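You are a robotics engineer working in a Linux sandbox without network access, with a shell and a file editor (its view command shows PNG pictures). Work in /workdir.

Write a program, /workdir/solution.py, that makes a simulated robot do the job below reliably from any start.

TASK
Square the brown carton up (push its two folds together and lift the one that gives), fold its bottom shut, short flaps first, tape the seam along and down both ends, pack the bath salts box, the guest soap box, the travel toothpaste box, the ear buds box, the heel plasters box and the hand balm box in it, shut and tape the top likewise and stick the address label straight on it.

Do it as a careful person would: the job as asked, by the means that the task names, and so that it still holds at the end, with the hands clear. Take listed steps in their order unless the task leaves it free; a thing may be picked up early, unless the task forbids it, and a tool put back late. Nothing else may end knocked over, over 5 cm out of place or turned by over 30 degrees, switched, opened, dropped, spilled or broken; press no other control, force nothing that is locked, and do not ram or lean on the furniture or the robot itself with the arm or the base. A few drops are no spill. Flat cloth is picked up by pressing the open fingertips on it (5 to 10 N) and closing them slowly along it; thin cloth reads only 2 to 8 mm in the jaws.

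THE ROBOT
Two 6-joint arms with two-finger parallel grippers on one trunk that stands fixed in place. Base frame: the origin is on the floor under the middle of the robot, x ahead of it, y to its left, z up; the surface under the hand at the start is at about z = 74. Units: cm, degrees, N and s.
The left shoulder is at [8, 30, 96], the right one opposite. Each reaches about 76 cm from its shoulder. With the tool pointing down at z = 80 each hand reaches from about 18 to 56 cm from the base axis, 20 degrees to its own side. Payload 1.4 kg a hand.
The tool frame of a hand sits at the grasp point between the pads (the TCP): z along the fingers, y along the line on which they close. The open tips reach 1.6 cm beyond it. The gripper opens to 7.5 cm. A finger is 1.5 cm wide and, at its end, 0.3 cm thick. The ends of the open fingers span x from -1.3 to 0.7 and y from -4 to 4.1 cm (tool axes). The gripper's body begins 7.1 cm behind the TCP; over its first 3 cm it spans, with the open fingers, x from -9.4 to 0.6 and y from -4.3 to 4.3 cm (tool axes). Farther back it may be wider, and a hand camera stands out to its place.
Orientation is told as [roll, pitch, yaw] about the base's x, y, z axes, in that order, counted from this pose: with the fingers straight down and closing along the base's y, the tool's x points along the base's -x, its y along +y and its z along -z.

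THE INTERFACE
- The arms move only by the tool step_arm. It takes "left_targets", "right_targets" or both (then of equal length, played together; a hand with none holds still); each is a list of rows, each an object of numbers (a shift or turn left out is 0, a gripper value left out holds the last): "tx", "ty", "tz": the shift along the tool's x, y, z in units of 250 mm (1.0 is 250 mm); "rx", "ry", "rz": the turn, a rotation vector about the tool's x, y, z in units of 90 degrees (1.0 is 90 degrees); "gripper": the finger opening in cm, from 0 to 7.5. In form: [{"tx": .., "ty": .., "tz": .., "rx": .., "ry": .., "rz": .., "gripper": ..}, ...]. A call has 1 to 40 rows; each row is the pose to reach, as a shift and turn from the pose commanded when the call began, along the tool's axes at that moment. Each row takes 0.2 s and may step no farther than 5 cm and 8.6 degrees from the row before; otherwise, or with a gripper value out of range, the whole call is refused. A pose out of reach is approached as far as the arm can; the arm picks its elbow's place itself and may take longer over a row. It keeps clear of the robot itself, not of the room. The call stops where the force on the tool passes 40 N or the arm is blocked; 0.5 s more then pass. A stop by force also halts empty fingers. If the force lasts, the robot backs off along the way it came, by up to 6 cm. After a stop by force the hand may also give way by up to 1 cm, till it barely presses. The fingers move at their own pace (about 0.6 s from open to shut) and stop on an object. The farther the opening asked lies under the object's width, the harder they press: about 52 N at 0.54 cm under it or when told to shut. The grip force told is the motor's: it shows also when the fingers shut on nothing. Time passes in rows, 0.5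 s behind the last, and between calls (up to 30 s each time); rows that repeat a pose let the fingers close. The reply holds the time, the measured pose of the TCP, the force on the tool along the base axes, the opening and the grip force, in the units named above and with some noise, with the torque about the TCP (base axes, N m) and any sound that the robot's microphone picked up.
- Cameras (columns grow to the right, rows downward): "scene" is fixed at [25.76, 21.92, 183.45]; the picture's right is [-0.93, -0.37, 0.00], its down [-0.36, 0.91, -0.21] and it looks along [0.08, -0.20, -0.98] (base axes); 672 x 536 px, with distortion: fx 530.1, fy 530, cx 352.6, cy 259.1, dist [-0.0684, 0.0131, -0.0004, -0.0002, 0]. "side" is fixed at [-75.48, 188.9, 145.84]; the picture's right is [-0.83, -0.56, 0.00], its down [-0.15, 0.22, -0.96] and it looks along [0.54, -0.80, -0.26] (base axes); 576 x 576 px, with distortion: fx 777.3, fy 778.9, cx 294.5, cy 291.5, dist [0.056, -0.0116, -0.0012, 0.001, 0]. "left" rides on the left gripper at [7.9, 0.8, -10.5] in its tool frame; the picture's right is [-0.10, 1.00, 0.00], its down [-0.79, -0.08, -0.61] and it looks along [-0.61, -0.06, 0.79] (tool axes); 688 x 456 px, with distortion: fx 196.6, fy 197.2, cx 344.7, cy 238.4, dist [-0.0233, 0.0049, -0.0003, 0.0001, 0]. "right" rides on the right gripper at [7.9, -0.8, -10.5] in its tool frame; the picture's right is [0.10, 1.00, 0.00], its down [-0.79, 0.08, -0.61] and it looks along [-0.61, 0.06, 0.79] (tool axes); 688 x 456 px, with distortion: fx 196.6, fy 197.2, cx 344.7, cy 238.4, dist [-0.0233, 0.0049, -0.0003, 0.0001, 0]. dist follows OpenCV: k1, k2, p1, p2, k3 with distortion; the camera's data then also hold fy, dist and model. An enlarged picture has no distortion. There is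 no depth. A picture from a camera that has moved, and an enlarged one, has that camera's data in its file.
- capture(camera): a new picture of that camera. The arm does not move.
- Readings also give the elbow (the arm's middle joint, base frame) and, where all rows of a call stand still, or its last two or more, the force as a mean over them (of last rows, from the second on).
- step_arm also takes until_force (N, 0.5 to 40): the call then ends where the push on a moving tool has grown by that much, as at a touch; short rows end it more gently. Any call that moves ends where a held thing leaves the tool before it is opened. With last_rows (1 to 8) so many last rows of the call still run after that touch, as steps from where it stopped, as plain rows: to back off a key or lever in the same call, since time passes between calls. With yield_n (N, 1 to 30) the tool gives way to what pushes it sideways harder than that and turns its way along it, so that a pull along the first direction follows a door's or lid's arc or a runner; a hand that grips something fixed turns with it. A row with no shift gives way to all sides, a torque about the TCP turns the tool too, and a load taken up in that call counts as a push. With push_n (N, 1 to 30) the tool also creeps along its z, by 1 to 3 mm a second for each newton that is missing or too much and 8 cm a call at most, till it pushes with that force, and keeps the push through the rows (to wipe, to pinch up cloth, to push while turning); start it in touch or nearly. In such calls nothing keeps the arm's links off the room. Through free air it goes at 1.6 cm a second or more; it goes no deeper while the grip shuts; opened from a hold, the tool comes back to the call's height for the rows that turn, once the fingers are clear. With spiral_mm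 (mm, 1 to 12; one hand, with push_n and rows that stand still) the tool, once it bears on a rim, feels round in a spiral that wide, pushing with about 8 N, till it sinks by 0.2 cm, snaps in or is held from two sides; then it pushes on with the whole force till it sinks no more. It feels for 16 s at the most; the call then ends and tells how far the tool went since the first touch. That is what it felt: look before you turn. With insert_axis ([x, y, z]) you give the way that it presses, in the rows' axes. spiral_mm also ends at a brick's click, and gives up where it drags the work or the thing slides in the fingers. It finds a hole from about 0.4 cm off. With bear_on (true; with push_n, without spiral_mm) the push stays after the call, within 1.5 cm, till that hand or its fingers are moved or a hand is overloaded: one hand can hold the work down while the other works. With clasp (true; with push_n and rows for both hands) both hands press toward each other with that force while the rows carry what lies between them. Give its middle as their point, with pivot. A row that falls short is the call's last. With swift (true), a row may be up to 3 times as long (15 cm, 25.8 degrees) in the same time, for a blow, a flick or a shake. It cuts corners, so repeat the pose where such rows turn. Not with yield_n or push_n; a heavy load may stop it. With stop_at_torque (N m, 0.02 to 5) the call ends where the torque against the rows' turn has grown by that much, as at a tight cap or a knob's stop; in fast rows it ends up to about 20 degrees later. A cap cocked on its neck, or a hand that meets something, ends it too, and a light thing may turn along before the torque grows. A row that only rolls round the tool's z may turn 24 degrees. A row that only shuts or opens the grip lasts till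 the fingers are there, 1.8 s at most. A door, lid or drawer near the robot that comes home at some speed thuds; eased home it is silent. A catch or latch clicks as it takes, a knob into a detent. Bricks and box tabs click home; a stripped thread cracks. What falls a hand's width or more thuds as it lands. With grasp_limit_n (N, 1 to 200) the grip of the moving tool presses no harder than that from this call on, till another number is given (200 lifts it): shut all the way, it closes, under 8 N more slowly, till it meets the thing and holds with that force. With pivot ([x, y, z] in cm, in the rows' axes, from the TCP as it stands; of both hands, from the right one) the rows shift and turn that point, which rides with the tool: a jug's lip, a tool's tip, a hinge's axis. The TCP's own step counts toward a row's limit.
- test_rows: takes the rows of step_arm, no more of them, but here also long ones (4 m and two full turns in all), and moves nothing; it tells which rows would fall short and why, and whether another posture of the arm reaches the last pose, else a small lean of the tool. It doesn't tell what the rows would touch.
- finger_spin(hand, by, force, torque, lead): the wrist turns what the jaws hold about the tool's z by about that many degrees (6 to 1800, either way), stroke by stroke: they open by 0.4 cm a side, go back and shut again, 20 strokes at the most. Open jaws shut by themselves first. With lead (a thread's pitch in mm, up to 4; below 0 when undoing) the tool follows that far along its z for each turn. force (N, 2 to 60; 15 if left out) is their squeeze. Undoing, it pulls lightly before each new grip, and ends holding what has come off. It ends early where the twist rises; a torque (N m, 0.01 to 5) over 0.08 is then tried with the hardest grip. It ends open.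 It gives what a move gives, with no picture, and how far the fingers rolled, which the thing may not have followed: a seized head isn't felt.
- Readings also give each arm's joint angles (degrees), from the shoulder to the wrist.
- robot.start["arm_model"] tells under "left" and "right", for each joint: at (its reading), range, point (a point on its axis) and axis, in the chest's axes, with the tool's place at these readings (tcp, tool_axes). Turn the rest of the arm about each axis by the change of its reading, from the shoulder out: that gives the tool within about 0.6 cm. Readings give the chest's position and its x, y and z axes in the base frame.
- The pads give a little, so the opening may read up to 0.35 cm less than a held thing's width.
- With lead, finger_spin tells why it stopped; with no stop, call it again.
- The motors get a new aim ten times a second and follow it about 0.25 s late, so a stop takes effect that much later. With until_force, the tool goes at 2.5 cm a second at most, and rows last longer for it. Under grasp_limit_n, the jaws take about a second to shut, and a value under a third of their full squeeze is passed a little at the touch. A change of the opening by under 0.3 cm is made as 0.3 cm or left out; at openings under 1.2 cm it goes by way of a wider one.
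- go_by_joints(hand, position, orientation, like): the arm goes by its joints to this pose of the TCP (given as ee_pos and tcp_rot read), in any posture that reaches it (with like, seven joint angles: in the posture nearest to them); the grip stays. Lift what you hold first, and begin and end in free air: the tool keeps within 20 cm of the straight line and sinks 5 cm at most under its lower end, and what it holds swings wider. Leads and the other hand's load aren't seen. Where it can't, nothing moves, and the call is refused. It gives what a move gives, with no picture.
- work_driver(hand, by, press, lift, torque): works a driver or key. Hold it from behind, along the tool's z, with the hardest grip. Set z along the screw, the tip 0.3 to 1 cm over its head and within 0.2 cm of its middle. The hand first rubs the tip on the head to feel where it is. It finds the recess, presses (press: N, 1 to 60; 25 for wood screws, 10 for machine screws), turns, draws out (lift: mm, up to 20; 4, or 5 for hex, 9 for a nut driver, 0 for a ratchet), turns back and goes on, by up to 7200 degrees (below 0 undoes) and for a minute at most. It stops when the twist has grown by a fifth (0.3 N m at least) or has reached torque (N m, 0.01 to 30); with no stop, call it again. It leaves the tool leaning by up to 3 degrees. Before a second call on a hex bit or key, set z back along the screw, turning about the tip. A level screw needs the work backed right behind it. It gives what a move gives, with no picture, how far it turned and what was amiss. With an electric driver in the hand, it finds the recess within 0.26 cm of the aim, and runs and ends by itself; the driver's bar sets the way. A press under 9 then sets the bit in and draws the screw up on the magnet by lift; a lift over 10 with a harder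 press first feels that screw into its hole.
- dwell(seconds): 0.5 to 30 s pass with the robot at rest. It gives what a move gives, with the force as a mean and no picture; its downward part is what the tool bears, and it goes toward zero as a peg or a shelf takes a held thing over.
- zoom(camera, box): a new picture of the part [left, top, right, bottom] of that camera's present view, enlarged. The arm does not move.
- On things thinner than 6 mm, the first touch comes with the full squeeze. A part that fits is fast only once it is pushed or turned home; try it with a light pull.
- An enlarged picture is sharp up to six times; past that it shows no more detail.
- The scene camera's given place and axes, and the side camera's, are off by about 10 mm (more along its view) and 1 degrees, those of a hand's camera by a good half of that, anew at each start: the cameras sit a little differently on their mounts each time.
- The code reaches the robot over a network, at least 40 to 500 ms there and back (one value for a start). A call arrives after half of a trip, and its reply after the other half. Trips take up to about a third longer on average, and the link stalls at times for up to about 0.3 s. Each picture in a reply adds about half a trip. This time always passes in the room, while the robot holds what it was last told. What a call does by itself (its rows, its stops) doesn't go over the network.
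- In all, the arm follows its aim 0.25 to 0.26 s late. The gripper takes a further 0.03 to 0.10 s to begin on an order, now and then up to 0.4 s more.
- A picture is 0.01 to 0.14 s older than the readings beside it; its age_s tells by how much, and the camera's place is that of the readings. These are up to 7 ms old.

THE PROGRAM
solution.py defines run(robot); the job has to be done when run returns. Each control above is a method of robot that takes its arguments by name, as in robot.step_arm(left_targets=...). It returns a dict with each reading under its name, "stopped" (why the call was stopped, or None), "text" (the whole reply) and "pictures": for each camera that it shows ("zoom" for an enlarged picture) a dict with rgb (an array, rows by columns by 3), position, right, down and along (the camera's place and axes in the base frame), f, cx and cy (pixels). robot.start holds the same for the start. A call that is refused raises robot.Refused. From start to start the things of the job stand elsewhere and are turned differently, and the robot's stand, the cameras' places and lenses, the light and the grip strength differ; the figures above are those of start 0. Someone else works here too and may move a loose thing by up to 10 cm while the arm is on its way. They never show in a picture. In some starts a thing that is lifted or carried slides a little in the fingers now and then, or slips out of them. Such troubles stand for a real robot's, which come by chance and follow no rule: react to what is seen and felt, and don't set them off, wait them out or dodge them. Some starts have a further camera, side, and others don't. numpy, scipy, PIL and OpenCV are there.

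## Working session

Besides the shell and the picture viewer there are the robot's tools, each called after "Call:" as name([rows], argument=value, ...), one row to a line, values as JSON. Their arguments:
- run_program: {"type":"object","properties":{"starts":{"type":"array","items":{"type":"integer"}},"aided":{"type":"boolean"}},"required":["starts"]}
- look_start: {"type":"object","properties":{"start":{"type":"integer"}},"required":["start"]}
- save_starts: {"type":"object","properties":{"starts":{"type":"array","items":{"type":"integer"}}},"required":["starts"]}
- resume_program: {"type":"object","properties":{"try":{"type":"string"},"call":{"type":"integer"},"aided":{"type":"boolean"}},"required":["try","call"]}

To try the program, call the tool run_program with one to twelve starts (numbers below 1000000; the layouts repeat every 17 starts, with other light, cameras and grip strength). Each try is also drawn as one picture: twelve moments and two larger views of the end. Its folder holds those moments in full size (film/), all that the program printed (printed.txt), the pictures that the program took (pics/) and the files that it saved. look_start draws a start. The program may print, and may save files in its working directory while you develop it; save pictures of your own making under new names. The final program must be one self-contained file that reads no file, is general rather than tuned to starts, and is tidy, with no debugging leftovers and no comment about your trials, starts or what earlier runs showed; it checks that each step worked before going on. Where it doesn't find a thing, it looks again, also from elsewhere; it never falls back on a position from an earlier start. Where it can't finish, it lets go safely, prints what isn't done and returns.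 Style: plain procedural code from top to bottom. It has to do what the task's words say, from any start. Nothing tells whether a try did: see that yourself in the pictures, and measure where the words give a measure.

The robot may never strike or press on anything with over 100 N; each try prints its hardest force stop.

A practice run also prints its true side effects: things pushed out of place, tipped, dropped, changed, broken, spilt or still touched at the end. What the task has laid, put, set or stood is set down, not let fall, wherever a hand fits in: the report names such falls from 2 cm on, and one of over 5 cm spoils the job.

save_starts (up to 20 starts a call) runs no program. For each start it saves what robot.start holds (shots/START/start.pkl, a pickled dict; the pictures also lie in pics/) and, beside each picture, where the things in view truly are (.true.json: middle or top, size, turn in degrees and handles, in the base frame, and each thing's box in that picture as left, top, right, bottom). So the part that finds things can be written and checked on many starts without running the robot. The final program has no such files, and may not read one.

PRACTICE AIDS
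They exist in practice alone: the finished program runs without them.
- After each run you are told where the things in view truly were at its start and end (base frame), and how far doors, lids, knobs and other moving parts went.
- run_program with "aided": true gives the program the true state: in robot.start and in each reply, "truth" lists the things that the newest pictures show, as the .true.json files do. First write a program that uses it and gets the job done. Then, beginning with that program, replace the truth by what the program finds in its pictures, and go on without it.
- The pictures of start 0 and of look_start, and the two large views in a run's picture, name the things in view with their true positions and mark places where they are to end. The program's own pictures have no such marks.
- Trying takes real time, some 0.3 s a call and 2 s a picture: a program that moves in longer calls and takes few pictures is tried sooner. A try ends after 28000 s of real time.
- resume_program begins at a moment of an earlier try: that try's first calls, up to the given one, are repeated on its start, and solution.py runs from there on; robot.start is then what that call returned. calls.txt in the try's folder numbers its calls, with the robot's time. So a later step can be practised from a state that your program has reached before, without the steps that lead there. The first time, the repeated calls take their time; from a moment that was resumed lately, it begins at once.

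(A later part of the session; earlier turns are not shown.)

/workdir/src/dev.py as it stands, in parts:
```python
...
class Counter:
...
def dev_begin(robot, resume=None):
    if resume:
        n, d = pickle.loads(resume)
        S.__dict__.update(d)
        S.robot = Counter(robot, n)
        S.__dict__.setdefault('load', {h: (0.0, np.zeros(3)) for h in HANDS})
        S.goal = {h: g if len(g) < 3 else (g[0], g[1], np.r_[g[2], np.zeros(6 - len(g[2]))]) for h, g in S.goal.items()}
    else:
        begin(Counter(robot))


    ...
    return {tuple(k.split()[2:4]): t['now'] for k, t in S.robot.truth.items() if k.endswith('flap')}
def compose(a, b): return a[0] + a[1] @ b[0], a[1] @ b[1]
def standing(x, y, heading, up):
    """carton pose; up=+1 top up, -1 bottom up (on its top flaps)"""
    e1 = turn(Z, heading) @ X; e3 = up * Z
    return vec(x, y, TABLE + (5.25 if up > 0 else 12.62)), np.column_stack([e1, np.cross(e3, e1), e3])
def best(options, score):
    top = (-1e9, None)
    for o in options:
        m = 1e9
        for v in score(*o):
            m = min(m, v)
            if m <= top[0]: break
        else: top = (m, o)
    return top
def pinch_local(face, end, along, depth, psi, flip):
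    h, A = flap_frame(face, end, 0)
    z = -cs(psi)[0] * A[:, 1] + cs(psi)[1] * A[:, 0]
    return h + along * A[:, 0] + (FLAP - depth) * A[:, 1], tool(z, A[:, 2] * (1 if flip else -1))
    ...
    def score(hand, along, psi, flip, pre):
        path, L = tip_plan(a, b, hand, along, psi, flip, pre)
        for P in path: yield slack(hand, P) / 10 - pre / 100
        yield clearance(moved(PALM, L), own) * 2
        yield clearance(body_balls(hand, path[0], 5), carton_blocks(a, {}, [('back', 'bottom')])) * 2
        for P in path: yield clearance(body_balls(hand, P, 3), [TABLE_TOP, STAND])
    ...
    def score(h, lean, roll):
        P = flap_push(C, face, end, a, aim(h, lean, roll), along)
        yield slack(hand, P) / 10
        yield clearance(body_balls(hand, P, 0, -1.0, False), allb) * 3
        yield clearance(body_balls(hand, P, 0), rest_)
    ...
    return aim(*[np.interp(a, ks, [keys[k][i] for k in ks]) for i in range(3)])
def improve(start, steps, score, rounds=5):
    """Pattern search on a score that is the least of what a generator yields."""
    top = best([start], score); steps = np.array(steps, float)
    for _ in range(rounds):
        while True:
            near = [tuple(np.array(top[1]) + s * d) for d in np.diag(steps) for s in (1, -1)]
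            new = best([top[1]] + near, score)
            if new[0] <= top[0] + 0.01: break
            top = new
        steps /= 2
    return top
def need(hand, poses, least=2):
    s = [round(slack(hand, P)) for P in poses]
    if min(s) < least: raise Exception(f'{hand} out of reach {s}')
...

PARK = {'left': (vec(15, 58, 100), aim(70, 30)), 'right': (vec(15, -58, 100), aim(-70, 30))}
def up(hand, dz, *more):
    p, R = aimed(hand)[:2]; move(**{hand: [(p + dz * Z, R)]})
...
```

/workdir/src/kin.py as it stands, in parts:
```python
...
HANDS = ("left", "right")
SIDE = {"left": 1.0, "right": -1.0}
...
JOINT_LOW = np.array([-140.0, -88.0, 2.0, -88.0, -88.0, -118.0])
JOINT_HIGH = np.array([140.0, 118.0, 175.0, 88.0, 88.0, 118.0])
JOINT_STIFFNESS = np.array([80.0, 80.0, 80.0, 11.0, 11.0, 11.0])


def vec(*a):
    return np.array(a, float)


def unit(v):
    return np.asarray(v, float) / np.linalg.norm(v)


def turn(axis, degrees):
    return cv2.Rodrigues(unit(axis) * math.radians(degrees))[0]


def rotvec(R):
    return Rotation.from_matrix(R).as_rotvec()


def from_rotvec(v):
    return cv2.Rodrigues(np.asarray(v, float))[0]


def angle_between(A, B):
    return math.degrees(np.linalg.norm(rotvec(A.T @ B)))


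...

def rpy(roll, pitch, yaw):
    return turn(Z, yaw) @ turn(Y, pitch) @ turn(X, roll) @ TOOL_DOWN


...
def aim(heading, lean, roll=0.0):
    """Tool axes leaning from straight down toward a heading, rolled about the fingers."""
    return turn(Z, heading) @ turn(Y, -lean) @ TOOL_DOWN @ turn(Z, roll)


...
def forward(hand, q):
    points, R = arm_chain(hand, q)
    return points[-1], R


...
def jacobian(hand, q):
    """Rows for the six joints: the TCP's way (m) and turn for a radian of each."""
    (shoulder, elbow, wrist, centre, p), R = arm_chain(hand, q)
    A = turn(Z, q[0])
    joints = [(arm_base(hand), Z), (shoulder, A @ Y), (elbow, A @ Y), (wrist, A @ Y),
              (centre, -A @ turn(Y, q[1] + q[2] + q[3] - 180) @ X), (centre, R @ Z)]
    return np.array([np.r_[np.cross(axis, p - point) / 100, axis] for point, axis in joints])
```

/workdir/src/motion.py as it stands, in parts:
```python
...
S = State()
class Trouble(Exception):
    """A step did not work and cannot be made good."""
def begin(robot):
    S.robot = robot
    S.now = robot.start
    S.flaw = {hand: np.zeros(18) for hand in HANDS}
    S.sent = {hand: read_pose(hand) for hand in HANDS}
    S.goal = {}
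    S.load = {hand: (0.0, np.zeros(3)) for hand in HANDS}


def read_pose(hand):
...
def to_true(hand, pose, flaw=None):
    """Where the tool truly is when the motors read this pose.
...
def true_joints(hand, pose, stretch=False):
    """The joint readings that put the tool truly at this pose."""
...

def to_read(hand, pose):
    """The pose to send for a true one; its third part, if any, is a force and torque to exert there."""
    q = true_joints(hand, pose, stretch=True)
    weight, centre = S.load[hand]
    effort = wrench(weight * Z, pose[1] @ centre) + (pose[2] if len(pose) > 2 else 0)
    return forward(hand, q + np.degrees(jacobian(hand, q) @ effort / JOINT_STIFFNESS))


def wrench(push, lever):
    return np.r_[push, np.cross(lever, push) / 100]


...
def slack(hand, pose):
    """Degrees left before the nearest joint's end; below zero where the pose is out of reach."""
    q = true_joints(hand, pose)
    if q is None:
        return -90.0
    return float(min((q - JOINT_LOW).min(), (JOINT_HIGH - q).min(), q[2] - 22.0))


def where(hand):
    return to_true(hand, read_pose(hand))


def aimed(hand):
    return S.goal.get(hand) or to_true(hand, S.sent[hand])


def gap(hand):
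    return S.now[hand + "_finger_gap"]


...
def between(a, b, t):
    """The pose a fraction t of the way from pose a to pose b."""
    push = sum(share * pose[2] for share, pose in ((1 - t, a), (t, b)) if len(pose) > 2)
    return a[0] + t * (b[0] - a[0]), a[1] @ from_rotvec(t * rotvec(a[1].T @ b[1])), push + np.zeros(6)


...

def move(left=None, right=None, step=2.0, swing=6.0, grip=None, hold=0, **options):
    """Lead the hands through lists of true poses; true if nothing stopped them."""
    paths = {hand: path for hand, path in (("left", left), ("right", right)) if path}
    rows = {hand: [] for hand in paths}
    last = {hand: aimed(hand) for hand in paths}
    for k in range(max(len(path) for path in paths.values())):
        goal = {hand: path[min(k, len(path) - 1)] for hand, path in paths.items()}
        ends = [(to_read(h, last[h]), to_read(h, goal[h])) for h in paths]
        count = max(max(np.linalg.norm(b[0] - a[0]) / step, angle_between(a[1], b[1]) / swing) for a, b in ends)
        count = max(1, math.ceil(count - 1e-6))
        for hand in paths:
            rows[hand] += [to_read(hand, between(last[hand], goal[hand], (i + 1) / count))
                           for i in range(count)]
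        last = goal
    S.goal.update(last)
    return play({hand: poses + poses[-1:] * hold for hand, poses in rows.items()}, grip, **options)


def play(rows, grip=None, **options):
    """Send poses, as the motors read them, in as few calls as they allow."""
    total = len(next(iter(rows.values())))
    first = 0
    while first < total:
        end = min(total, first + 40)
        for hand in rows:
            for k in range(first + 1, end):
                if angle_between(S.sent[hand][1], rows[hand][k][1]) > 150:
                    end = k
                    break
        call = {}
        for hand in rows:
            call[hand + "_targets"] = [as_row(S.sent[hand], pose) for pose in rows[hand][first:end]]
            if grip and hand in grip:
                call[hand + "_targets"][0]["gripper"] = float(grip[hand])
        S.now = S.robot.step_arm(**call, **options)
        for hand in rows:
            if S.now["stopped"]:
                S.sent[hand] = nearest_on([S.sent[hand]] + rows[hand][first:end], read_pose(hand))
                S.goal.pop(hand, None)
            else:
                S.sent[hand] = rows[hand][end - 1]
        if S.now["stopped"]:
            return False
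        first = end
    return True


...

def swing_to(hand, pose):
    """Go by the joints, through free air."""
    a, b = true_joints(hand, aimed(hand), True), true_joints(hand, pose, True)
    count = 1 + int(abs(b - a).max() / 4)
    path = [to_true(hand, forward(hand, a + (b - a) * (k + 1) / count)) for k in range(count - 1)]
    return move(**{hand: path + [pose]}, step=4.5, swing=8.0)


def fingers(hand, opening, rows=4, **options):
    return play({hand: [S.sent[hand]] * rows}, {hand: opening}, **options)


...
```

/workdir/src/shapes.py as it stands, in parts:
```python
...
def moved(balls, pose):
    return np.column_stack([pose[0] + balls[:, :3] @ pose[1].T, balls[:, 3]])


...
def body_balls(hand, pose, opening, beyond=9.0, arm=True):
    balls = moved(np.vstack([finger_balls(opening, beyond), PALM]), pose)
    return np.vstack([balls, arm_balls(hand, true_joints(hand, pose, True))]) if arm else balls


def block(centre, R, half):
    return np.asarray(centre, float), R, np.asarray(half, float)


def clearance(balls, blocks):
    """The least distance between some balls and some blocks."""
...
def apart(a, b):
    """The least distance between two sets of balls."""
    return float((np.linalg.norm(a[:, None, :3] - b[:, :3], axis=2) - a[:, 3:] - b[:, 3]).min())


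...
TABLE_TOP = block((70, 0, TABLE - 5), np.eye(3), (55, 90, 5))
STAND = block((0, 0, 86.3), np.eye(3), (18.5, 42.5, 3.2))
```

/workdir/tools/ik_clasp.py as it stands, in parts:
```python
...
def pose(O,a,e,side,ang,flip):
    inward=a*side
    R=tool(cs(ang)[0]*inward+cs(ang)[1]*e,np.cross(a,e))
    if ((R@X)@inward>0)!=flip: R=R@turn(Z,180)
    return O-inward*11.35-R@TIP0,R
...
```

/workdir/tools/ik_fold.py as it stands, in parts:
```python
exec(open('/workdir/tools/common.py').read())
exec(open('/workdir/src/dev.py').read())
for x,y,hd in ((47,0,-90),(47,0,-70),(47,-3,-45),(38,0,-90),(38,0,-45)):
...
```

View /workdir/start0/pics/000_scene.png

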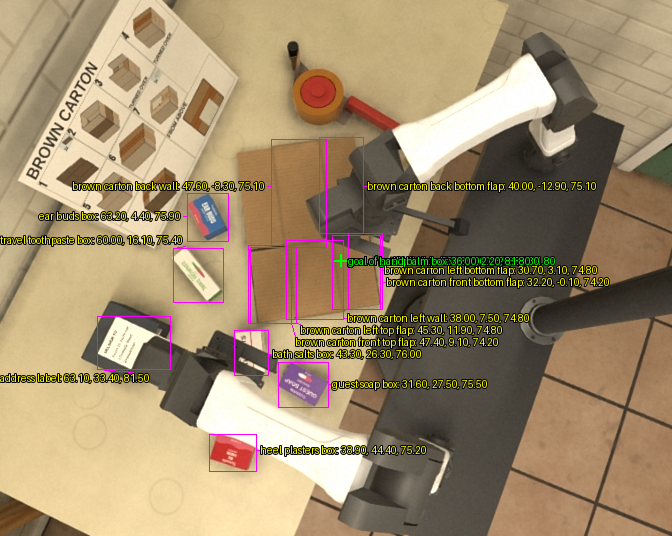

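```bash
cd /workdir && cat > tools/fr.py <<'E'
import pickle, numpy as np
np.set_printoptions(precision=2, suppress=True, linewidth=200)
exec(open('src/kin.py').read())
for s in (5,20):
    L=pickle.load(open(f'runs/036_start{s}/fr.pkl','rb'))
    for h in HANDS:
        l=[x for x in L if x[0]==h]
        q0=np.array([x[2] for x in l]); qc=np.array([x[3] for x in l]); qr=np.array([x[4] for x in l]); k=np.array([x[1] for x in l])
        W=np.array([x[5] for x in l]); tau=np.array([jacobian(h,q)@w for q,w in zip(qr,W)])
        e=qc-qr; d=qc-q0
        print(s,h)
        for j in range(6):
            big=abs(d[:,j])>2.5
            pos=big&(d[:,j]>0); neg=big&(d[:,j]<0)
            A=np.c_[e[:,j],np.ones(len(e))]; c=np.linalg.lstsq(A,tau[:,j],rcond=None)[0]
            print(j,'pos %.2f±%.2f neg %.2f±%.2f'%(e[pos,j].mean(),e[pos,j].std(),e[neg,j].mean(),e[neg,j].std()),'n',pos.sum(),neg.sum(),'tau/deg',c, 'bigmove',e[pos&(k%3==0),j].mean().round(2),e[neg&(k%3==0),j].mean().round(2))
E
python3 tools/fr.py
```

```text
5 left
0 pos 0.28±0.11 neg -0.19±0.10 n 20 18 tau/deg [-0.81  0.01] bigmove 0.21 -0.14
1 pos 0.59±0.17 neg -0.65±0.25 n 22 17 tau/deg [0.56 0.07] bigmove 0.59 -0.59
2 pos 0.52±0.15 neg -0.70±0.20 n 20 21 tau/deg [-2.17 -0.11] bigmove 0.53 -0.54
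3 pos 0.57±0.22 neg -0.59±0.16 n 18 21 tau/deg [0.94 0.13] bigmove 0.41 -0.59
4 pos 0.56±0.17 neg -0.59±0.20 n 23 21 tau/deg [0.07 0.01] bigmove 0.51 -0.55
5 pos 0.46±0.15 neg -0.39±0.15 n 24 21 tau/deg [-0.14 -0.  ] bigmove 0.48 -0.41
5 right
0 pos 0.29±0.10 neg -0.31±0.09 n 17 17 tau/deg [-0.85 -0.01] bigmove 0.29 -0.36
1 pos 0.60±0.26 neg -0.72±0.28 n 25 22 tau/deg [1.02 0.21] bigmove 0.61 -0.6
2 pos 0.63±0.20 neg -0.68±0.35 n 20 27 tau/deg [-2.71  0.18] bigmove 0.58 -0.73
3 pos 0.46±0.24 neg -0.59±0.23 n 27 20 tau/deg [1.27 0.41] bigmove 0.45 -0.57
4 pos 0.41±0.19 neg -0.41±0.19 n 18 19 tau/deg [ 0.14 -0.01] bigmove 0.4 -0.48
5 pos 0.49±0.14 neg -0.46±0.14 n 18 26 tau/deg [-0.17 -0.01] bigmove 0.49 -0.53
20 left
0 pos 0.21±0.10 neg -0.27±0.13 n 20 18 tau/deg [-0.51  0.  ] bigmove 0.17 -0.26
1 pos 0.52±0.21 neg -0.61±0.22 n 22 16 tau/deg [0.74 0.05] bigmove 0.59 -0.59
2 pos 0.58±0.26 neg -0.63±0.26 n 20 20 tau/deg [-2.28 -0.01] bigmove 0.54 -0.61
3 pos 0.54±0.26 neg -0.68±0.25 n 17 21 tau/deg [0.92 0.17] bigmove 0.48 -0.66
4 pos 0.49±0.15 neg -0.58±0.14 n 23 22 tau/deg [ 0.03 -0.  ] bigmove 0.43 -0.5
5 pos 0.47±0.19 neg -0.49±0.16 n 23 22 tau/deg [-0.17 -0.01] bigmove 0.45 -0.48
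20 right
0 pos 0.26±0.18 neg -0.30±0.20 n 17 19 tau/deg [-0.7 -0. ] bigmove 0.23 -0.26
1 pos 0.51±0.25 neg -0.71±0.31 n 25 22 tau/deg [0.82 0.26] bigmove 0.42 -0.72
2 pos 0.71±0.31 neg -0.52±0.36 n 22 27 tau/deg [-2.27  0.47] bigmove 0.73 -0.32
3 pos 0.31±0.24 neg -0.64±0.24 n 27 21 tau/deg [0.88 0.37] bigmove 0.22 -0.62
4 pos 0.58±0.20 neg -0.50±0.19 n 18 23 tau/deg [ 0.11 -0.03] bigmove 0.58 -0.52
5 pos 0.43±0.15 neg -0.35±0.13 n 18 26 tau/deg [-0.17 -0.  ] bigmove 0.43 -0.37
```

```bash
cd /workdir && for f in e15 e22 e23 e24 e26; do echo "#### $f"; cat exp/$f.py; done; cat tools/ik_tape2.py tools/last.sh tools/mont.py
```

```text
#### e15
def square():
    C,u,v,G=frame(); A0=C-11*u
    zl=0.2
    RL=G@rpy(-30,-8,0)
    RRf=lambda tilt,lean: G@turn(X,tilt)@turn(Y,-lean)@TOOL_DOWN@turn(Z,-90)
    RR=RRf(15,10); print(RR@X)
    BACK=vec(-1.3,0,1.6)
    A=A0; B=A+22*u
    swing_to('left',tp(A-1.5*u+8*Z,RL)); swing_to('right',tp(B+16.5*u+8*Z,RR,tip=BACK))
    move([tp(A-1.5*u+3*Z,RL)],[tp(B+16.5*u+3*Z,RR,tip=BACK)])
    move([tp(A-1*u+zl*Z,RL,-3*Z),tp(A+zl*Z,RL,6*u-2*Z)],[tp(B+16.5*u+0.2*Z,RR,-2*Z,BACK),tp(B+15*u+0.3*Z,RR,-6*u,BACK)],step=0.7,hold=1); show()
    for th,F,sh,zl,tilt,Fz in ((0,10,0,.2,15,0),(9,12,0,.2,15,0),(9,22,0,.2,15,0),(15,18,0,.2,15,0),(25,12,0,.2,15,0),(35,8,0,.2,13,0),(50,6,0,.2,10,0),(65,5,0,.3,5,0),(85,4,0,.9,0,0),(90,4,7.5,.9,0,0),(105,4,7.5,.6,-5,2),(120,2,7.5,.6,-8,6)):
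        A=A0+sh*u; B=A+22*u
        deep=min(1.5,0.6+th/40)
        K=B+15*(cs(th)[0]*u+cs(th)[1]*Z)+0.9*Z+0.35*cs(th)[1]*u
        RR=RRf(tilt,10+min(th,70)*0.3)
        if th>60: RL=G@rpy(-30-(th-60)/3,-8,0)
        d=unit(A-K); c=BACK+deep*vec(-0.7,0,-1)
        L=tp(A+zl*Z-0.35*cs(th)[1]*u,RL,-F*d*[1,1,0]-2*Z*(th<60)); R_=tp(K,RR,F*d-Fz*Z,c)
        move([L],[R_],step=1); carton_truth(f'{th} {slack("right",R_):.0f} {(aimed("right")[0]-where("right")[0]).round(1)}')
    snap('a',B,50)
    checkpoint('press')
    move([tp(A+zl*Z+14*unit(Z-u),RL)]); carton_truth('alone')
    for th,Fz in ((130,7),(138,6),(125,4),(110,2),(95,1),(85,0)):
        K=B+15*(cs(th)[0]*u+cs(th)[1]*Z)+0.6*Z+0.35*cs(th)[1]*u
        move(right=[tp(K,RR,-Fz*Z,c)],step=1,hold=1); carton_truth(th)
    move(right=[tp(K+5*u+3*Z,RR,tip=c)]); carton_truth('free')
def main():
    dev_flaw(5)
    play({h:[S.sent[h]]*4 for h in HANDS},{'left':0,'right':0})
    square()
#### e22
def main():
    p,R=where('right'); move(right=[(p+vec(-5,-8,6),R)]); swing_to('right',(vec(15,-58,100),aim(-70,30)))
    tip_over(standing(45,-5,-65,-1)); checkpoint('stands')
    C=box_truth(); O,H=hinges('bottom'); fl('start')
    off=4
    Rs={h:fold_plan(C,h,h,'bottom',(0,45,90,130),-off*0+0) for h in HANDS}
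    def P(h,a,r=5.8): return tp(arc(*H[h],r,a),Rs[h](a),tip=TIP)
    for h in HANDS: need(h,[P(h,a) for a in (-25,0,45,90,135)])
    for h in HANDS: p,R=P(h,-30)[:2]; swing_to(h,(p+6*Z,R))
    def both(seq,**k): move(*[[P(h,a) for a in seq] for h in HANDS],**k)
    both([-25]); settle(left=P('left',-25),right=P('right',-25)); fl('ready'); checkpoint('ready')
    for top in (20,45,90,115,140):
        both(list(range(-10,top,15))+[top],step=1.5,hold=2); fl(f'push {top}'); show()
        if top in (90,140): snap(f'a{top}',O+3*Z,50)
        both(range(top,-15,-15),step=1.5,hold=1); fl('back')
    rest(10); fl('10 s')
    snap('b',O+3*Z,50)
#### e23
def main():
    O,H=hinges('bottom'); fl('start')
    def frame_(h,Hh,psi,lean):
        n=Hh[h][1]; f=np.cross(n,Z); f*=np.sign(f[0])
        z=cs(psi)[0]*(-cs(lean)[0]*Z+cs(lean)[1]*n)+cs(psi)[1]*f
        y=cs(lean)[0]*n+cs(lean)[1]*Z
        return tool(z,-y*SIDE[h])
    psi={'left':30,'right':35}
    def G(h,Hh,up=0): return Hh[h][0]+(6.3+up)*Z,frame_(h,Hh,psi[h],0)
    O2=vec(44,-3,O[2]); e=turn(Z,-80)@X
    H2={h:(O2-SIDE[h]*11.17*e+4.7*Z,SIDE[h]*e) for h in HANDS}
    def P(h,a,g=3):
        t=np.clip(a/130,0,1)
        R=frame_(h,H2,psi[h]*(1-t)+12*t,22*np.clip(a/60,0,1))
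        return tp(arc(*H2[h],5.2,a)+t*2*X,R,tip=vec(-0.2,SIDE[h]*g/2,1.6))
    for h in HANDS: need(h,[G(h,H,4),G(h,H),G(h,H2)]+[P(h,a) for a in (0,45,90,135)])
    print([apart(*[body_balls(h,P(h,a),3) for h in HANDS]) for a in (45,90,135)])
    for h in HANDS: swing_to(h,G(h,H,4.5))
    play({h:[S.sent[h]]*3 for h in HANDS},{h:5 for h in HANDS})
    move(*[[G(h,H)] for h in HANDS],step=1); play({h:[S.sent[h]]*5 for h in HANDS},{h:0 for h in HANDS}); fl('pinched')
    move(*[[G(h,H2,0.3)] for h in HANDS],step=1); fl('squared'); show(); checkpoint('squared')
    play({h:[S.sent[h]]*4 for h in HANDS},{h:3 for h in HANDS}); fl('open'); snap('a0',O2+3*Z,50)
    def both(seq,**k): move(*[[P(h,a) for a in seq] for h in HANDS],**k)
    for top in (15,30,45,65,90,115,140):
        both(list(range(0,top,15))+[top],step=1.5,hold=2); fl(f'push {top}'); show()
        if top in (90,140): snap(f'a{top}',O2+3*Z,50)
        both(range(top,-10,-15),step=1.5,hold=1); fl('back')
    rest(10); fl('10 s')
    snap('b',O2+3*Z,50)
#### e24
def main():
    play({h:[S.sent[h]]*3 for h in HANDS},{h:0 for h in HANDS})
    C=box_truth(); O,H=hinges('bottom'); fl('start')
    Rs={h:fold_plan(C,h,h,'bottom',(60,100,140),0) for h in HANDS}
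    def P(h,a,r=5.0): return tp(arc(*H[h],r,a),Rs[h](a),tip=TIP,F=5*(cs(a)[0]*H[h][1]-cs(a)[1]*Z)*min(1,max(0,a-50)/50))
    for h in HANDS: need(h,[P(h,a) for a in (45,90,135,160)])
    def both(seq,**k): move(*[[P(h,a) for a in seq] for h in HANDS],**k)
    both([40])
    for top,hold in ((130,2),(145,2),(160,2),(160,35)):
        both(list(range(50,top,15))+[top],step=1.5,hold=hold); fl(f'push {top}'); show()
        both(range(top,35,-15),step=1.5,hold=1); fl('back')
    rest(10); fl('10 s')
    snap('b',O+3*Z,50)
#### e26
def main():
    play({h:[S.sent[h]]*3 for h in HANDS},{h:0 for h in HANDS})
    C=box_truth(); O,H=hinges('bottom')
    Rs={h:fold_plan(C,h,h,'bottom',(60,100,140),0) for h in HANDS}
    def P(h,a,r=5.0): return tp(arc(*H[h],r,a),Rs[h](a),tip=TIP,F=5*(cs(a)[0]*H[h][1]-cs(a)[1]*Z)*min(1,max(0,a-50)/50))
    def both(seq,**k): move(*[[P(h,a) for a in seq] for h in HANDS],**k)
    both([40])
    for top,hold in ((133,0),(133,0),(133,0),(133,5),(133,30),(133,30)):
        both(list(range(50,top,15))+[top],step=1.5,hold=1)
        if hold: rest(hold)
        fl(f'push {top} {hold}')
        both(range(top,35,-15),step=1.5,hold=1); fl('back')
    rest(30); fl('30 s')
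    for h in HANDS: up(h,7)
    swing_to('right',PARK['right'])
    C=box_truth(); yaw_carton(C,standing(45,-3,-55,-1)); C=box_truth(tag='yawed'); checkpoint('yawed')
    break_long(C,'bottom',flaps_truth())
exec(open('/workdir/tools/common.py').read())
ROLLER=vec(14.17,-5.05,0)
def gun_axes(s,beta):
    c,n=cs(beta); gx=-(n*s+c*Z); gy=-c*s+n*Z
    return np.column_stack([gx,gy,np.cross(gx,gy)])
def ev(O,h,L,flip,gxp,b0,b1,b2):
    s=turn(Z,h)@X; gR=aim(0,L,180*flip); gp=vec(gxp,-1.7,-0.6); m=99
    for top in (91.7,84.6):
        for a,n,b in ((-12.5,-5,b0),(-12.5,1,b0),(0,1.2,b1),(12.5,1,b2),(12.5,-5,b2),(12.5,-5,30)):
            G=gun_axes(s,b); P=placed(vec(O[0],O[1],top+n)+a*s,G@gR,gR.T@(ROLLER-gp))
            m=min(m,slack('right',P))
            if m<0: return m
    return m
for (b0,b1,b2) in ((-20,30,70),(15,35,55)):
  for flip,L in ((1,0),(1,15),(1,30),(1,-15),(0,55),(0,40)):
    print('beta',b0,b1,b2,'flip',flip,'L',L)
    for Ox in (34,40,46):
        print('  Ox',Ox,' | '.join(' '.join('%3d'%max(-1,ev((Ox,Oy),h,L,flip,-6,b0,b1,b2)) for h in (90,110,130,150,170,190,210)) for Oy in (-10,0,10)))
#!/bin/bash
# last.sh cols width pattern : montage of the last run's snapshots
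P=$(ls -d /workdir/runs/* | sort -V | tail -1); python3 /workdir/tools/mont.py /workdir/tmp/a.png ${1:-2} ${2:-0} $(ls -tr $P/s_${3:-}*.png | sort -V)
import sys
from PIL import Image, ImageDraw
def mont(files,out,cols=2,w=None):
    ims=[Image.open(f).convert('RGB') for f in files]
    if w: ims=[i.resize((w,int(i.height*w/i.width)),Image.LANCZOS) for i in ims]
    W=max(i.width for i in ims);H=max(i.height for i in ims)
    rows=(len(ims)+cols-1)//cols
    M=Image.new('RGB',(W*cols,H*rows))
    for k,i in enumerate(ims):
        ImageDraw.Draw(i).text((3,3),files[k].split('/')[-1],fill=(0,255,255))
        M.paste(i,((k%cols)*W,(k//cols)*H))
    M.save(out)
if __name__=='__main__':
    mont(sys.argv[4:],sys.argv[1],int(sys.argv[2]),int(sys.argv[3]) or None)
```

```bash
cd /workdir && python3 - <<'E'
import json
t=json.load(open('shots/5/pics/'+[f for f in __import__('os').listdir('shots/5/pics') if 'scene.true' in f][0]))
for x in (t if isinstance(t,list) else t['things']): print({k:v for k,v in x.items() if k!='box'})
E
ls runs/035_start5 runs/035_start5/film | head -40
```

```text
{'name': 'brown carton', 'centre': [50.3, 3.5, 74.2], 'size': [22.0, 10.1, 0.4], 'yaw': -90.0, 'tilt': 0, 'foot_top_z': [74.0, 74.3]}
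{'name': 'bath salts box', 'centre': [52.3, 31.6, 76.0], 'size': [8.8, 5.2, 4.0], 'yaw': -140.0, 'tilt': 0, 'foot_top_z': [74.0, 78.0]}
{'name': 'brown carton inside', 'top': [45.8, 3.5, 81.8], 'size': [20.8, 13.8], 'yaw': -90.0}
{'name': 'guest soap box', 'centre': [43.6, 20.6, 75.5], 'size': [8.2, 5.2, 3.0], 'yaw': 149.0, 'tilt': 0, 'foot_top_z': [74.0, 77.0]}
{'name': 'travel toothpaste box', 'centre': [70.2, 3.2, 75.4], 'size': [11.5, 3.4, 2.8], 'yaw': -93.0, 'tilt': 0, 'foot_top_z': [74.0, 76.8]}
{'name': 'ear buds box', 'centre': [60.4, -30.4, 75.9], 'size': [7.8, 4.8, 3.8], 'yaw': 28.0, 'tilt': 0, 'foot_top_z': [74.0, 77.8]}
{'name': 'heel plasters box', 'centre': [54.5, 46.1, 75.2], 'size': [7.5, 5.0, 2.4], 'yaw': -149.0, 'tilt': 0, 'foot_top_z': [74.0, 76.4]}
{'name': 'hand balm box', 'centre': [46.7, -31.2, 76.0], 'size': [5.6, 4.8, 4.0], 'yaw': -75.0, 'tilt': 0, 'foot_top_z': [74.0, 78.0]}
{'name': 'address label', 'centre': [69.8, 25.5, 81.5], 'size': [7.6, 11.4, 0.0], 'yaw': -74.0, 'tilt': 0, 'foot_top_z': [81.4, 81.6]}
{'name': 'brown carton back bottom flap', 'centre': [41.3, -11.5, 75.1], 'handles': [[38.4, -15.0, 75.1]], 'moves': 'turns', 'axis': [0.0, -1.0, 0.0], 'pivot': [45.2, -11.5, 75.1], 'now': 0.0, 'shut_open': [90.0, 0.0]}
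{'name': 'brown carton right bottom flap', 'centre': [41.7, -15.0, 74.4], 'handles': [[38.8, -12.6, 74.4]], 'moves': 'turns', 'axis': [0.0, 1.0, -0.03], 'pivot': [45.5, -15.0, 74.4], 'now': -0.0, 'shut_open': [90.0, 0.0]}
{'name': 'brown carton back wall', 'centre': [50.2, -11.5, 75.1], 'moves': 'turns', 'axis': [-1.0, 0.0, 0.0], 'pivot': [50.2, -22.5, 74.9], 'now': 178.0, 'shut_open': [90.0, 0.0]}
{'name': 'brown carton front bottom flap', 'centre': [41.4, 3.5, 74.2], 'handles': [[38.4, 7.1, 74.2]], 'moves': 'turns', 'axis': [0.0, 1.0, 0.0], 'pivot': [45.2, 3.5, 74.2], 'now': 0.0, 'shut_open': [90.0, 0.0]}
{'name': 'brown carton left bottom flap', 'centre': [41.8, 7.0, 74.8], 'handles': [[38.8, 4.6, 74.9]], 'moves': 'turns', 'axis': [0.0, -1.0, 0.03], 'pivot': [45.6, 7.0, 74.8], 'now': 0.0, 'shut_open': [90.0, 0.0]}
{'name': 'brown carton left wall', 'centre': [50.3, 7.0, 74.8], 'moves': 'turns', 'axis': [-1.0, 0.0, 0.0], 'pivot': [50.2, -0.5, 74.9], 'now': 2.0, 'shut_open': [90.0, 0.0]}
{'name': 'brown carton back top flap', 'centre': [59.1, -11.5, 75.1], 'handles': [[62.1, -11.5, 75.1]], 'moves': 'turns', 'axis': [0.0, 1.0, 0.0], 'pivot': [55.3, -11.5, 75.1], 'now': 0.0, 'shut_open': [90.0, 0.0]}
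runs/035_start5:
calls.txt
ck_end.pkl
ck_yawed.pkl
film
film.png
pics
printed.txt
solution.py

runs/035_start5/film:
00_142s.png
01_144s.png
02_144s.png
03_152s.png
04_162s.png
05_172s.png
06_215s.png
07_252s.png
08_286s.png
09_294s.png
10_310s.png
11_310s.png
```

```bash
cd /workdir && python3 - <<'E'
import re
s=open('src/kin.py').read()
s=s.replace('JOINT_STIFFNESS = np.array([80.0, 80.0, 80.0, 11.0, 11.0, 11.0])\n','JOINT_STIFFNESS = np.array([80.0, 80.0, 80.0, 11.0, 11.0, 11.0])\nJOINT_LAG = np.array([0.24, 0.55, 0.55, 0.5, 0.45, 0.4])\n')
s=s.replace('''def turn(axis, degrees):
    return cv2.Rodrigues(unit(axis) * math.radians(degrees))[0]
''','''def turn(axis, degrees):
    return cv2.Rodrigues(axis * (math.radians(degrees) / math.sqrt(axis @ axis)))[0]


def cos_sin(degrees):
    return math.cos(math.radians(degrees)), math.sin(math.radians(degrees))


def toward(heading):
    return vec(*cos_sin(heading), 0)


def heading_of(direction):
    return math.degrees(math.atan2(direction[1], direction[0]))
''')
s=s.replace('''def rpy(roll''','''def compose(a, b):
    """Pose b, given in the frame of pose a."""
    return a[0] + a[1] @ b[0], a[1] @ b[1]


def invert(a):
    return -a[1].T @ a[0], a[1].T


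def shifted(pose, by):
    return (pose[0] + by, *pose[1:])


def rpy(roll''')
open('src/kin.py','w').write(s)
s=open('src/motion.py').read()
s=s.replace('''    S.goal = {}
''','''    S.goal = {}
    S.lead = {hand: np.zeros(6) for hand in HANDS}
''')
old=s[s.index('def to_read'):s.index('def wrench')]
s=s.replace(old,'''def joints_to_send(hand, pose):
    """The joint angles to ask for a true pose; its third part, if any, is a force and torque to exert there."""
    q = true_joints(hand, pose, stretch=True)
    weight, centre = S.load[hand]
    effort = wrench(weight * Z, pose[1] @ centre) + (pose[2] if len(pose) > 2 else 0)
    return q + np.degrees(jacobian(hand, q) @ effort / JOINT_STIFFNESS)


''')
old=s[s.index('def move('):s.index('def play')]
s=s.replace(old,'''def move(left=None, right=None, step=2.0, swing=6.0, grip=None, hold=0, **options):
    """Lead the hands through lists of true poses; true if nothing stopped them.

    Each joint's aim runs ahead by what its friction would hold it back."""
    paths = {hand: path for hand, path in (("left", left), ("right", right)) if path}
    rows = {hand: [] for hand in paths}
    last = {hand: aimed(hand) for hand in paths}
    joints = {hand: joints_to_send(hand, last[hand]) for hand in paths}
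    for k in range(max(len(path) for path in paths.values())):
        goal = {hand: path[min(k, len(path) - 1)] for hand, path in paths.items()}
        ends = [(forward(h, joints[h]), forward(h, joints_to_send(h, goal[h]))) for h in paths]
        count = max(max(np.linalg.norm(b[0] - a[0]) / step, angle_between(a[1], b[1]) / swing) for a, b in ends)
        count = max(1, math.ceil(count - 1e-6))
        for hand in paths:
            for i in range(count):
                q = joints_to_send(hand, between(last[hand], goal[hand], (i + 1) / count))
                S.lead[hand] = np.clip(S.lead[hand] + 2 * (q - joints[hand]), -JOINT_LAG, JOINT_LAG)
                joints[hand] = q
                rows[hand].append(forward(hand, q + S.lead[hand]))
        last = goal
    S.goal.update(last)
    return play({hand: spaced(S.sent[hand], poses) + poses[-1:] * hold for hand, poses in rows.items()}, grip, **options)


''').replace("spaced(S.sent[hand], poses) + poses[-1:] * hold","poses + poses[-1:] * hold")
s=s.replace('step=4.5, swing=8.0','step=3.2, swing=6.0')
old=s[s.index('def swing_to'):s.index('def fingers')]
open('src/motion.py','w').write(s)
E
cat > src/plan.py <<'E'


# ---------------------------------------------------------------- planning

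PARK = {hand: (vec(15, 58 * SIDE[hand], 100), aim(70 * SIDE[hand], 30)) for hand in HANDS}
JOINT_SWEEP = np.array([1.0, 1.0, 0.8, 0.45, 0.35, 0.25])


def other(hand):
    return HANDS[hand == "left"]


def best(options, score):
    """The best score and its option; a score is the least of the margins that a generator yields."""
    top = (-1e9, None)
    for option in options:
        least = 1e9
        for margin in score(*option):
            least = min(least, margin)
            if least <= top[0]:
                break
        else:
            top = (least, option)
    return top


def improve(start, steps, score, rounds=3):
    """Pattern search for a better option, by the same kind of score."""
    top, steps = best([start], score), np.array(steps, float)
    for _ in range(rounds):
        while True:
            near = [tuple(np.array(top[1]) + sign * d) for d in np.diag(steps) if d.any() for sign in (1, -1)]
            new = best([top[1]] + near, score)
            if new[0] <= top[0] + 0.02:
                break
            top = new
        steps /= 2
    return top


def room(*without):
    """The blocks of everything that stands about, but for the things named."""
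    blocks = [TABLE_TOP, STAND]
    for name, thing in S.things.items():
        if name not in without:
            blocks += [block(thing.pose[0] + thing.pose[1] @ c, thing.pose[1] @ R, half) for c, R, half in thing.blocks]
    return blocks


def balls_at(hand, pose, opening=None):
    """The balls of an arm, its hand and what that carries."""
    balls = body_balls(hand, pose, gap(hand) if opening is None else opening)
    return np.vstack([balls, moved(S.carried[hand], pose)]) if hand in S.carried else balls


def route(a, b, clear):
    """Joint angles that lead from a to b through free air."""
    def passable(p, q):
        count = 1 + int(abs((q - p) * JOINT_SWEEP).sum() / 2.5)
        return all(clear(p + (q - p) * k / count) for k in rng.permutation(count) + 1)

    def link(tree, q):
        ranked = sorted(tree, key=lambda path: abs(np.diff(path + [q], axis=0) * JOINT_SWEEP).sum())
        return next((path + [q] for path in ranked[:6] if passable(path[-1], q)), None)

    rng = np.random.default_rng(0)
    if passable(a, b):
        return [b]
    trees = [[[a]], [[b]]]
    for k in range(1500):
        q = a + (b - a) * rng.uniform(-0.1, 1.1) + rng.normal(0, min(25, 4 + k / 12), 6) / np.sqrt(JOINT_SWEEP)
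        q = np.clip(q, JOINT_LOW + 4, JOINT_HIGH - 4)
        if q[2] > 24 and clear(q):
            links = [link(tree, q) for tree in trees]
            if all(links):
                return links[0][1:] + links[1][-2::-1]
            for tree, path in zip(trees, links):
                tree += [path] if path else []
    raise Trouble("the arm finds no free way")


def go(hand, pose, without=(), margin=2.0):
    """Go to a pose by the joints, keeping clear of the room and of the other arm."""
    if slack(hand, pose) < 0:
        raise Trouble("a place is out of reach")
    blocks, neighbour = room(*without), balls_at(other(hand), where(other(hand)))

    def distance(q):
        balls = balls_at(hand, to_true(hand, forward(hand, q)))
        return min(clearance(balls, blocks), apart(balls, neighbour) - 1.0)

    ends = true_joints(hand, aimed(hand), True), true_joints(hand, pose)
    at_ends = [distance(q) - 0.3 for q in ends]

    def clear(q):
        near = [d + 0.04 * abs((q - end) * JOINT_SWEEP).sum() for d, end in zip(at_ends, ends)]
        return distance(q) >= min(margin, *near)

    path, last = [], ends[0]
    for q in route(*ends, clear):
        count = 1 + int(abs(q - last).max() / 4)
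        path += [to_true(hand, forward(hand, last + (q - last) * (k + 1) / count)) for k in range(count)]
        last = q
    return move(**{hand: path[:-1] + [pose]}, step=3.2)


def park(*hands):
    for hand in hands:
        go(hand, PARK[hand])
E
python3 - <<'E'
s=open('/workdir/src/dev.py').read()
for a,b in (('def compose(a, b): return a[0] + a[1] @ b[0], a[1] @ b[1]\n',''),):
    s=s.replace(a,b)
s=s.replace(s[s.index('def best(options'):s.index('def pinch_local')],'')
s=s.replace(s[s.index('def improve('):s.index('def need(')],'')
s=s.replace("PARK = {'left': (vec(15, 58, 100), aim(70, 30)), 'right': (vec(15, -58, 100), aim(-70, 30))}\n",'')
s=s.replace("        S.goal = {h: g if","        S.__dict__.setdefault('lead', {h: np.zeros(6) for h in HANDS}); S.__dict__.setdefault('carried', {}); S.__dict__.setdefault('things', {})\n        S.goal = {h: g if")
open('/workdir/src/dev.py','w').write(s)
s=open('/workdir/src/motion.py').read()
s=s.replace("    S.goal = {}\n","    S.goal = {}\n    S.things = {}\n    S.carried = {}\n")
open('/workdir/src/motion.py','w').write(s)
E
echo "kin motion shapes plan" > src/ORDER; grep -n to_read src/*.py tools/*.py; cat tools/common.py
```

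```text
import json, pickle, sys, glob, os
for _p in open('/workdir/src/ORDER').read().split():
    exec(open(f'/workdir/src/{_p}.py').read())
from PIL import Image
np.set_printoptions(precision=2, suppress=True, linewidth=200, legacy="1.25")
def load_pic(path):
    d=json.load(open(path.replace('.png','.json')))
    d={k:(np.array(v,float) if isinstance(v,list) else v) for k,v in d.items()}
    d['rgb']=np.array(Image.open(path).convert('RGB'))
    return d
def proj0(pic,P):
    A=np.array([pic["right"],pic["down"],pic["along"]])
    c=(P-pic["position"])@A.T
    x=c[...,:2]/c[...,2:]
    if "dist" in pic:
        r2=(x**2).sum(-1,keepdims=True); x=x*(1+pic["dist"][0]*r2+pic["dist"][1]*r2**2)
    return x*pic["f"]+[pic["cx"],pic["cy"]]
def ortho0(pic,o,yaw,xr,yr,z,s=30,grid=True):
    xs=np.arange(xr[0],xr[1],1/s); ys=np.arange(yr[1],yr[0],-1/s)
    gx,gy=np.meshgrid(xs,ys)
    P=np.stack([gx,gy,gx*0],-1)@turn(Z,yaw).T+[o[0],o[1],z]
    u=proj0(pic,P).astype(np.float32)
    im=cv2.remap(pic['rgb'],u[...,0],u[...,1],cv2.INTER_LINEAR)
    if grid:
        for x in range(int(np.ceil(xr[0])),int(xr[1])+1):
            for y in range(int(np.ceil(yr[0])),int(yr[1])+1):
                cv2.circle(im,(int((x-xr[0])*s),int((yr[1]-y)*s)),2 if (x%5==0 and y%5==0) else 1,(0,255,255) if (x%5==0 or y%5==0) else (0,0,255),-1)
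        cv2.circle(im,(int((-xr[0])*s),int((yr[1])*s)),6,(0,255,0),1)
    return im
S.flaw={h:np.zeros(18) for h in HANDS}; S.load={h:(0.0,np.zeros(3)) for h in HANDS}
def cs(th): return math.cos(math.radians(th)), math.sin(math.radians(th))
```

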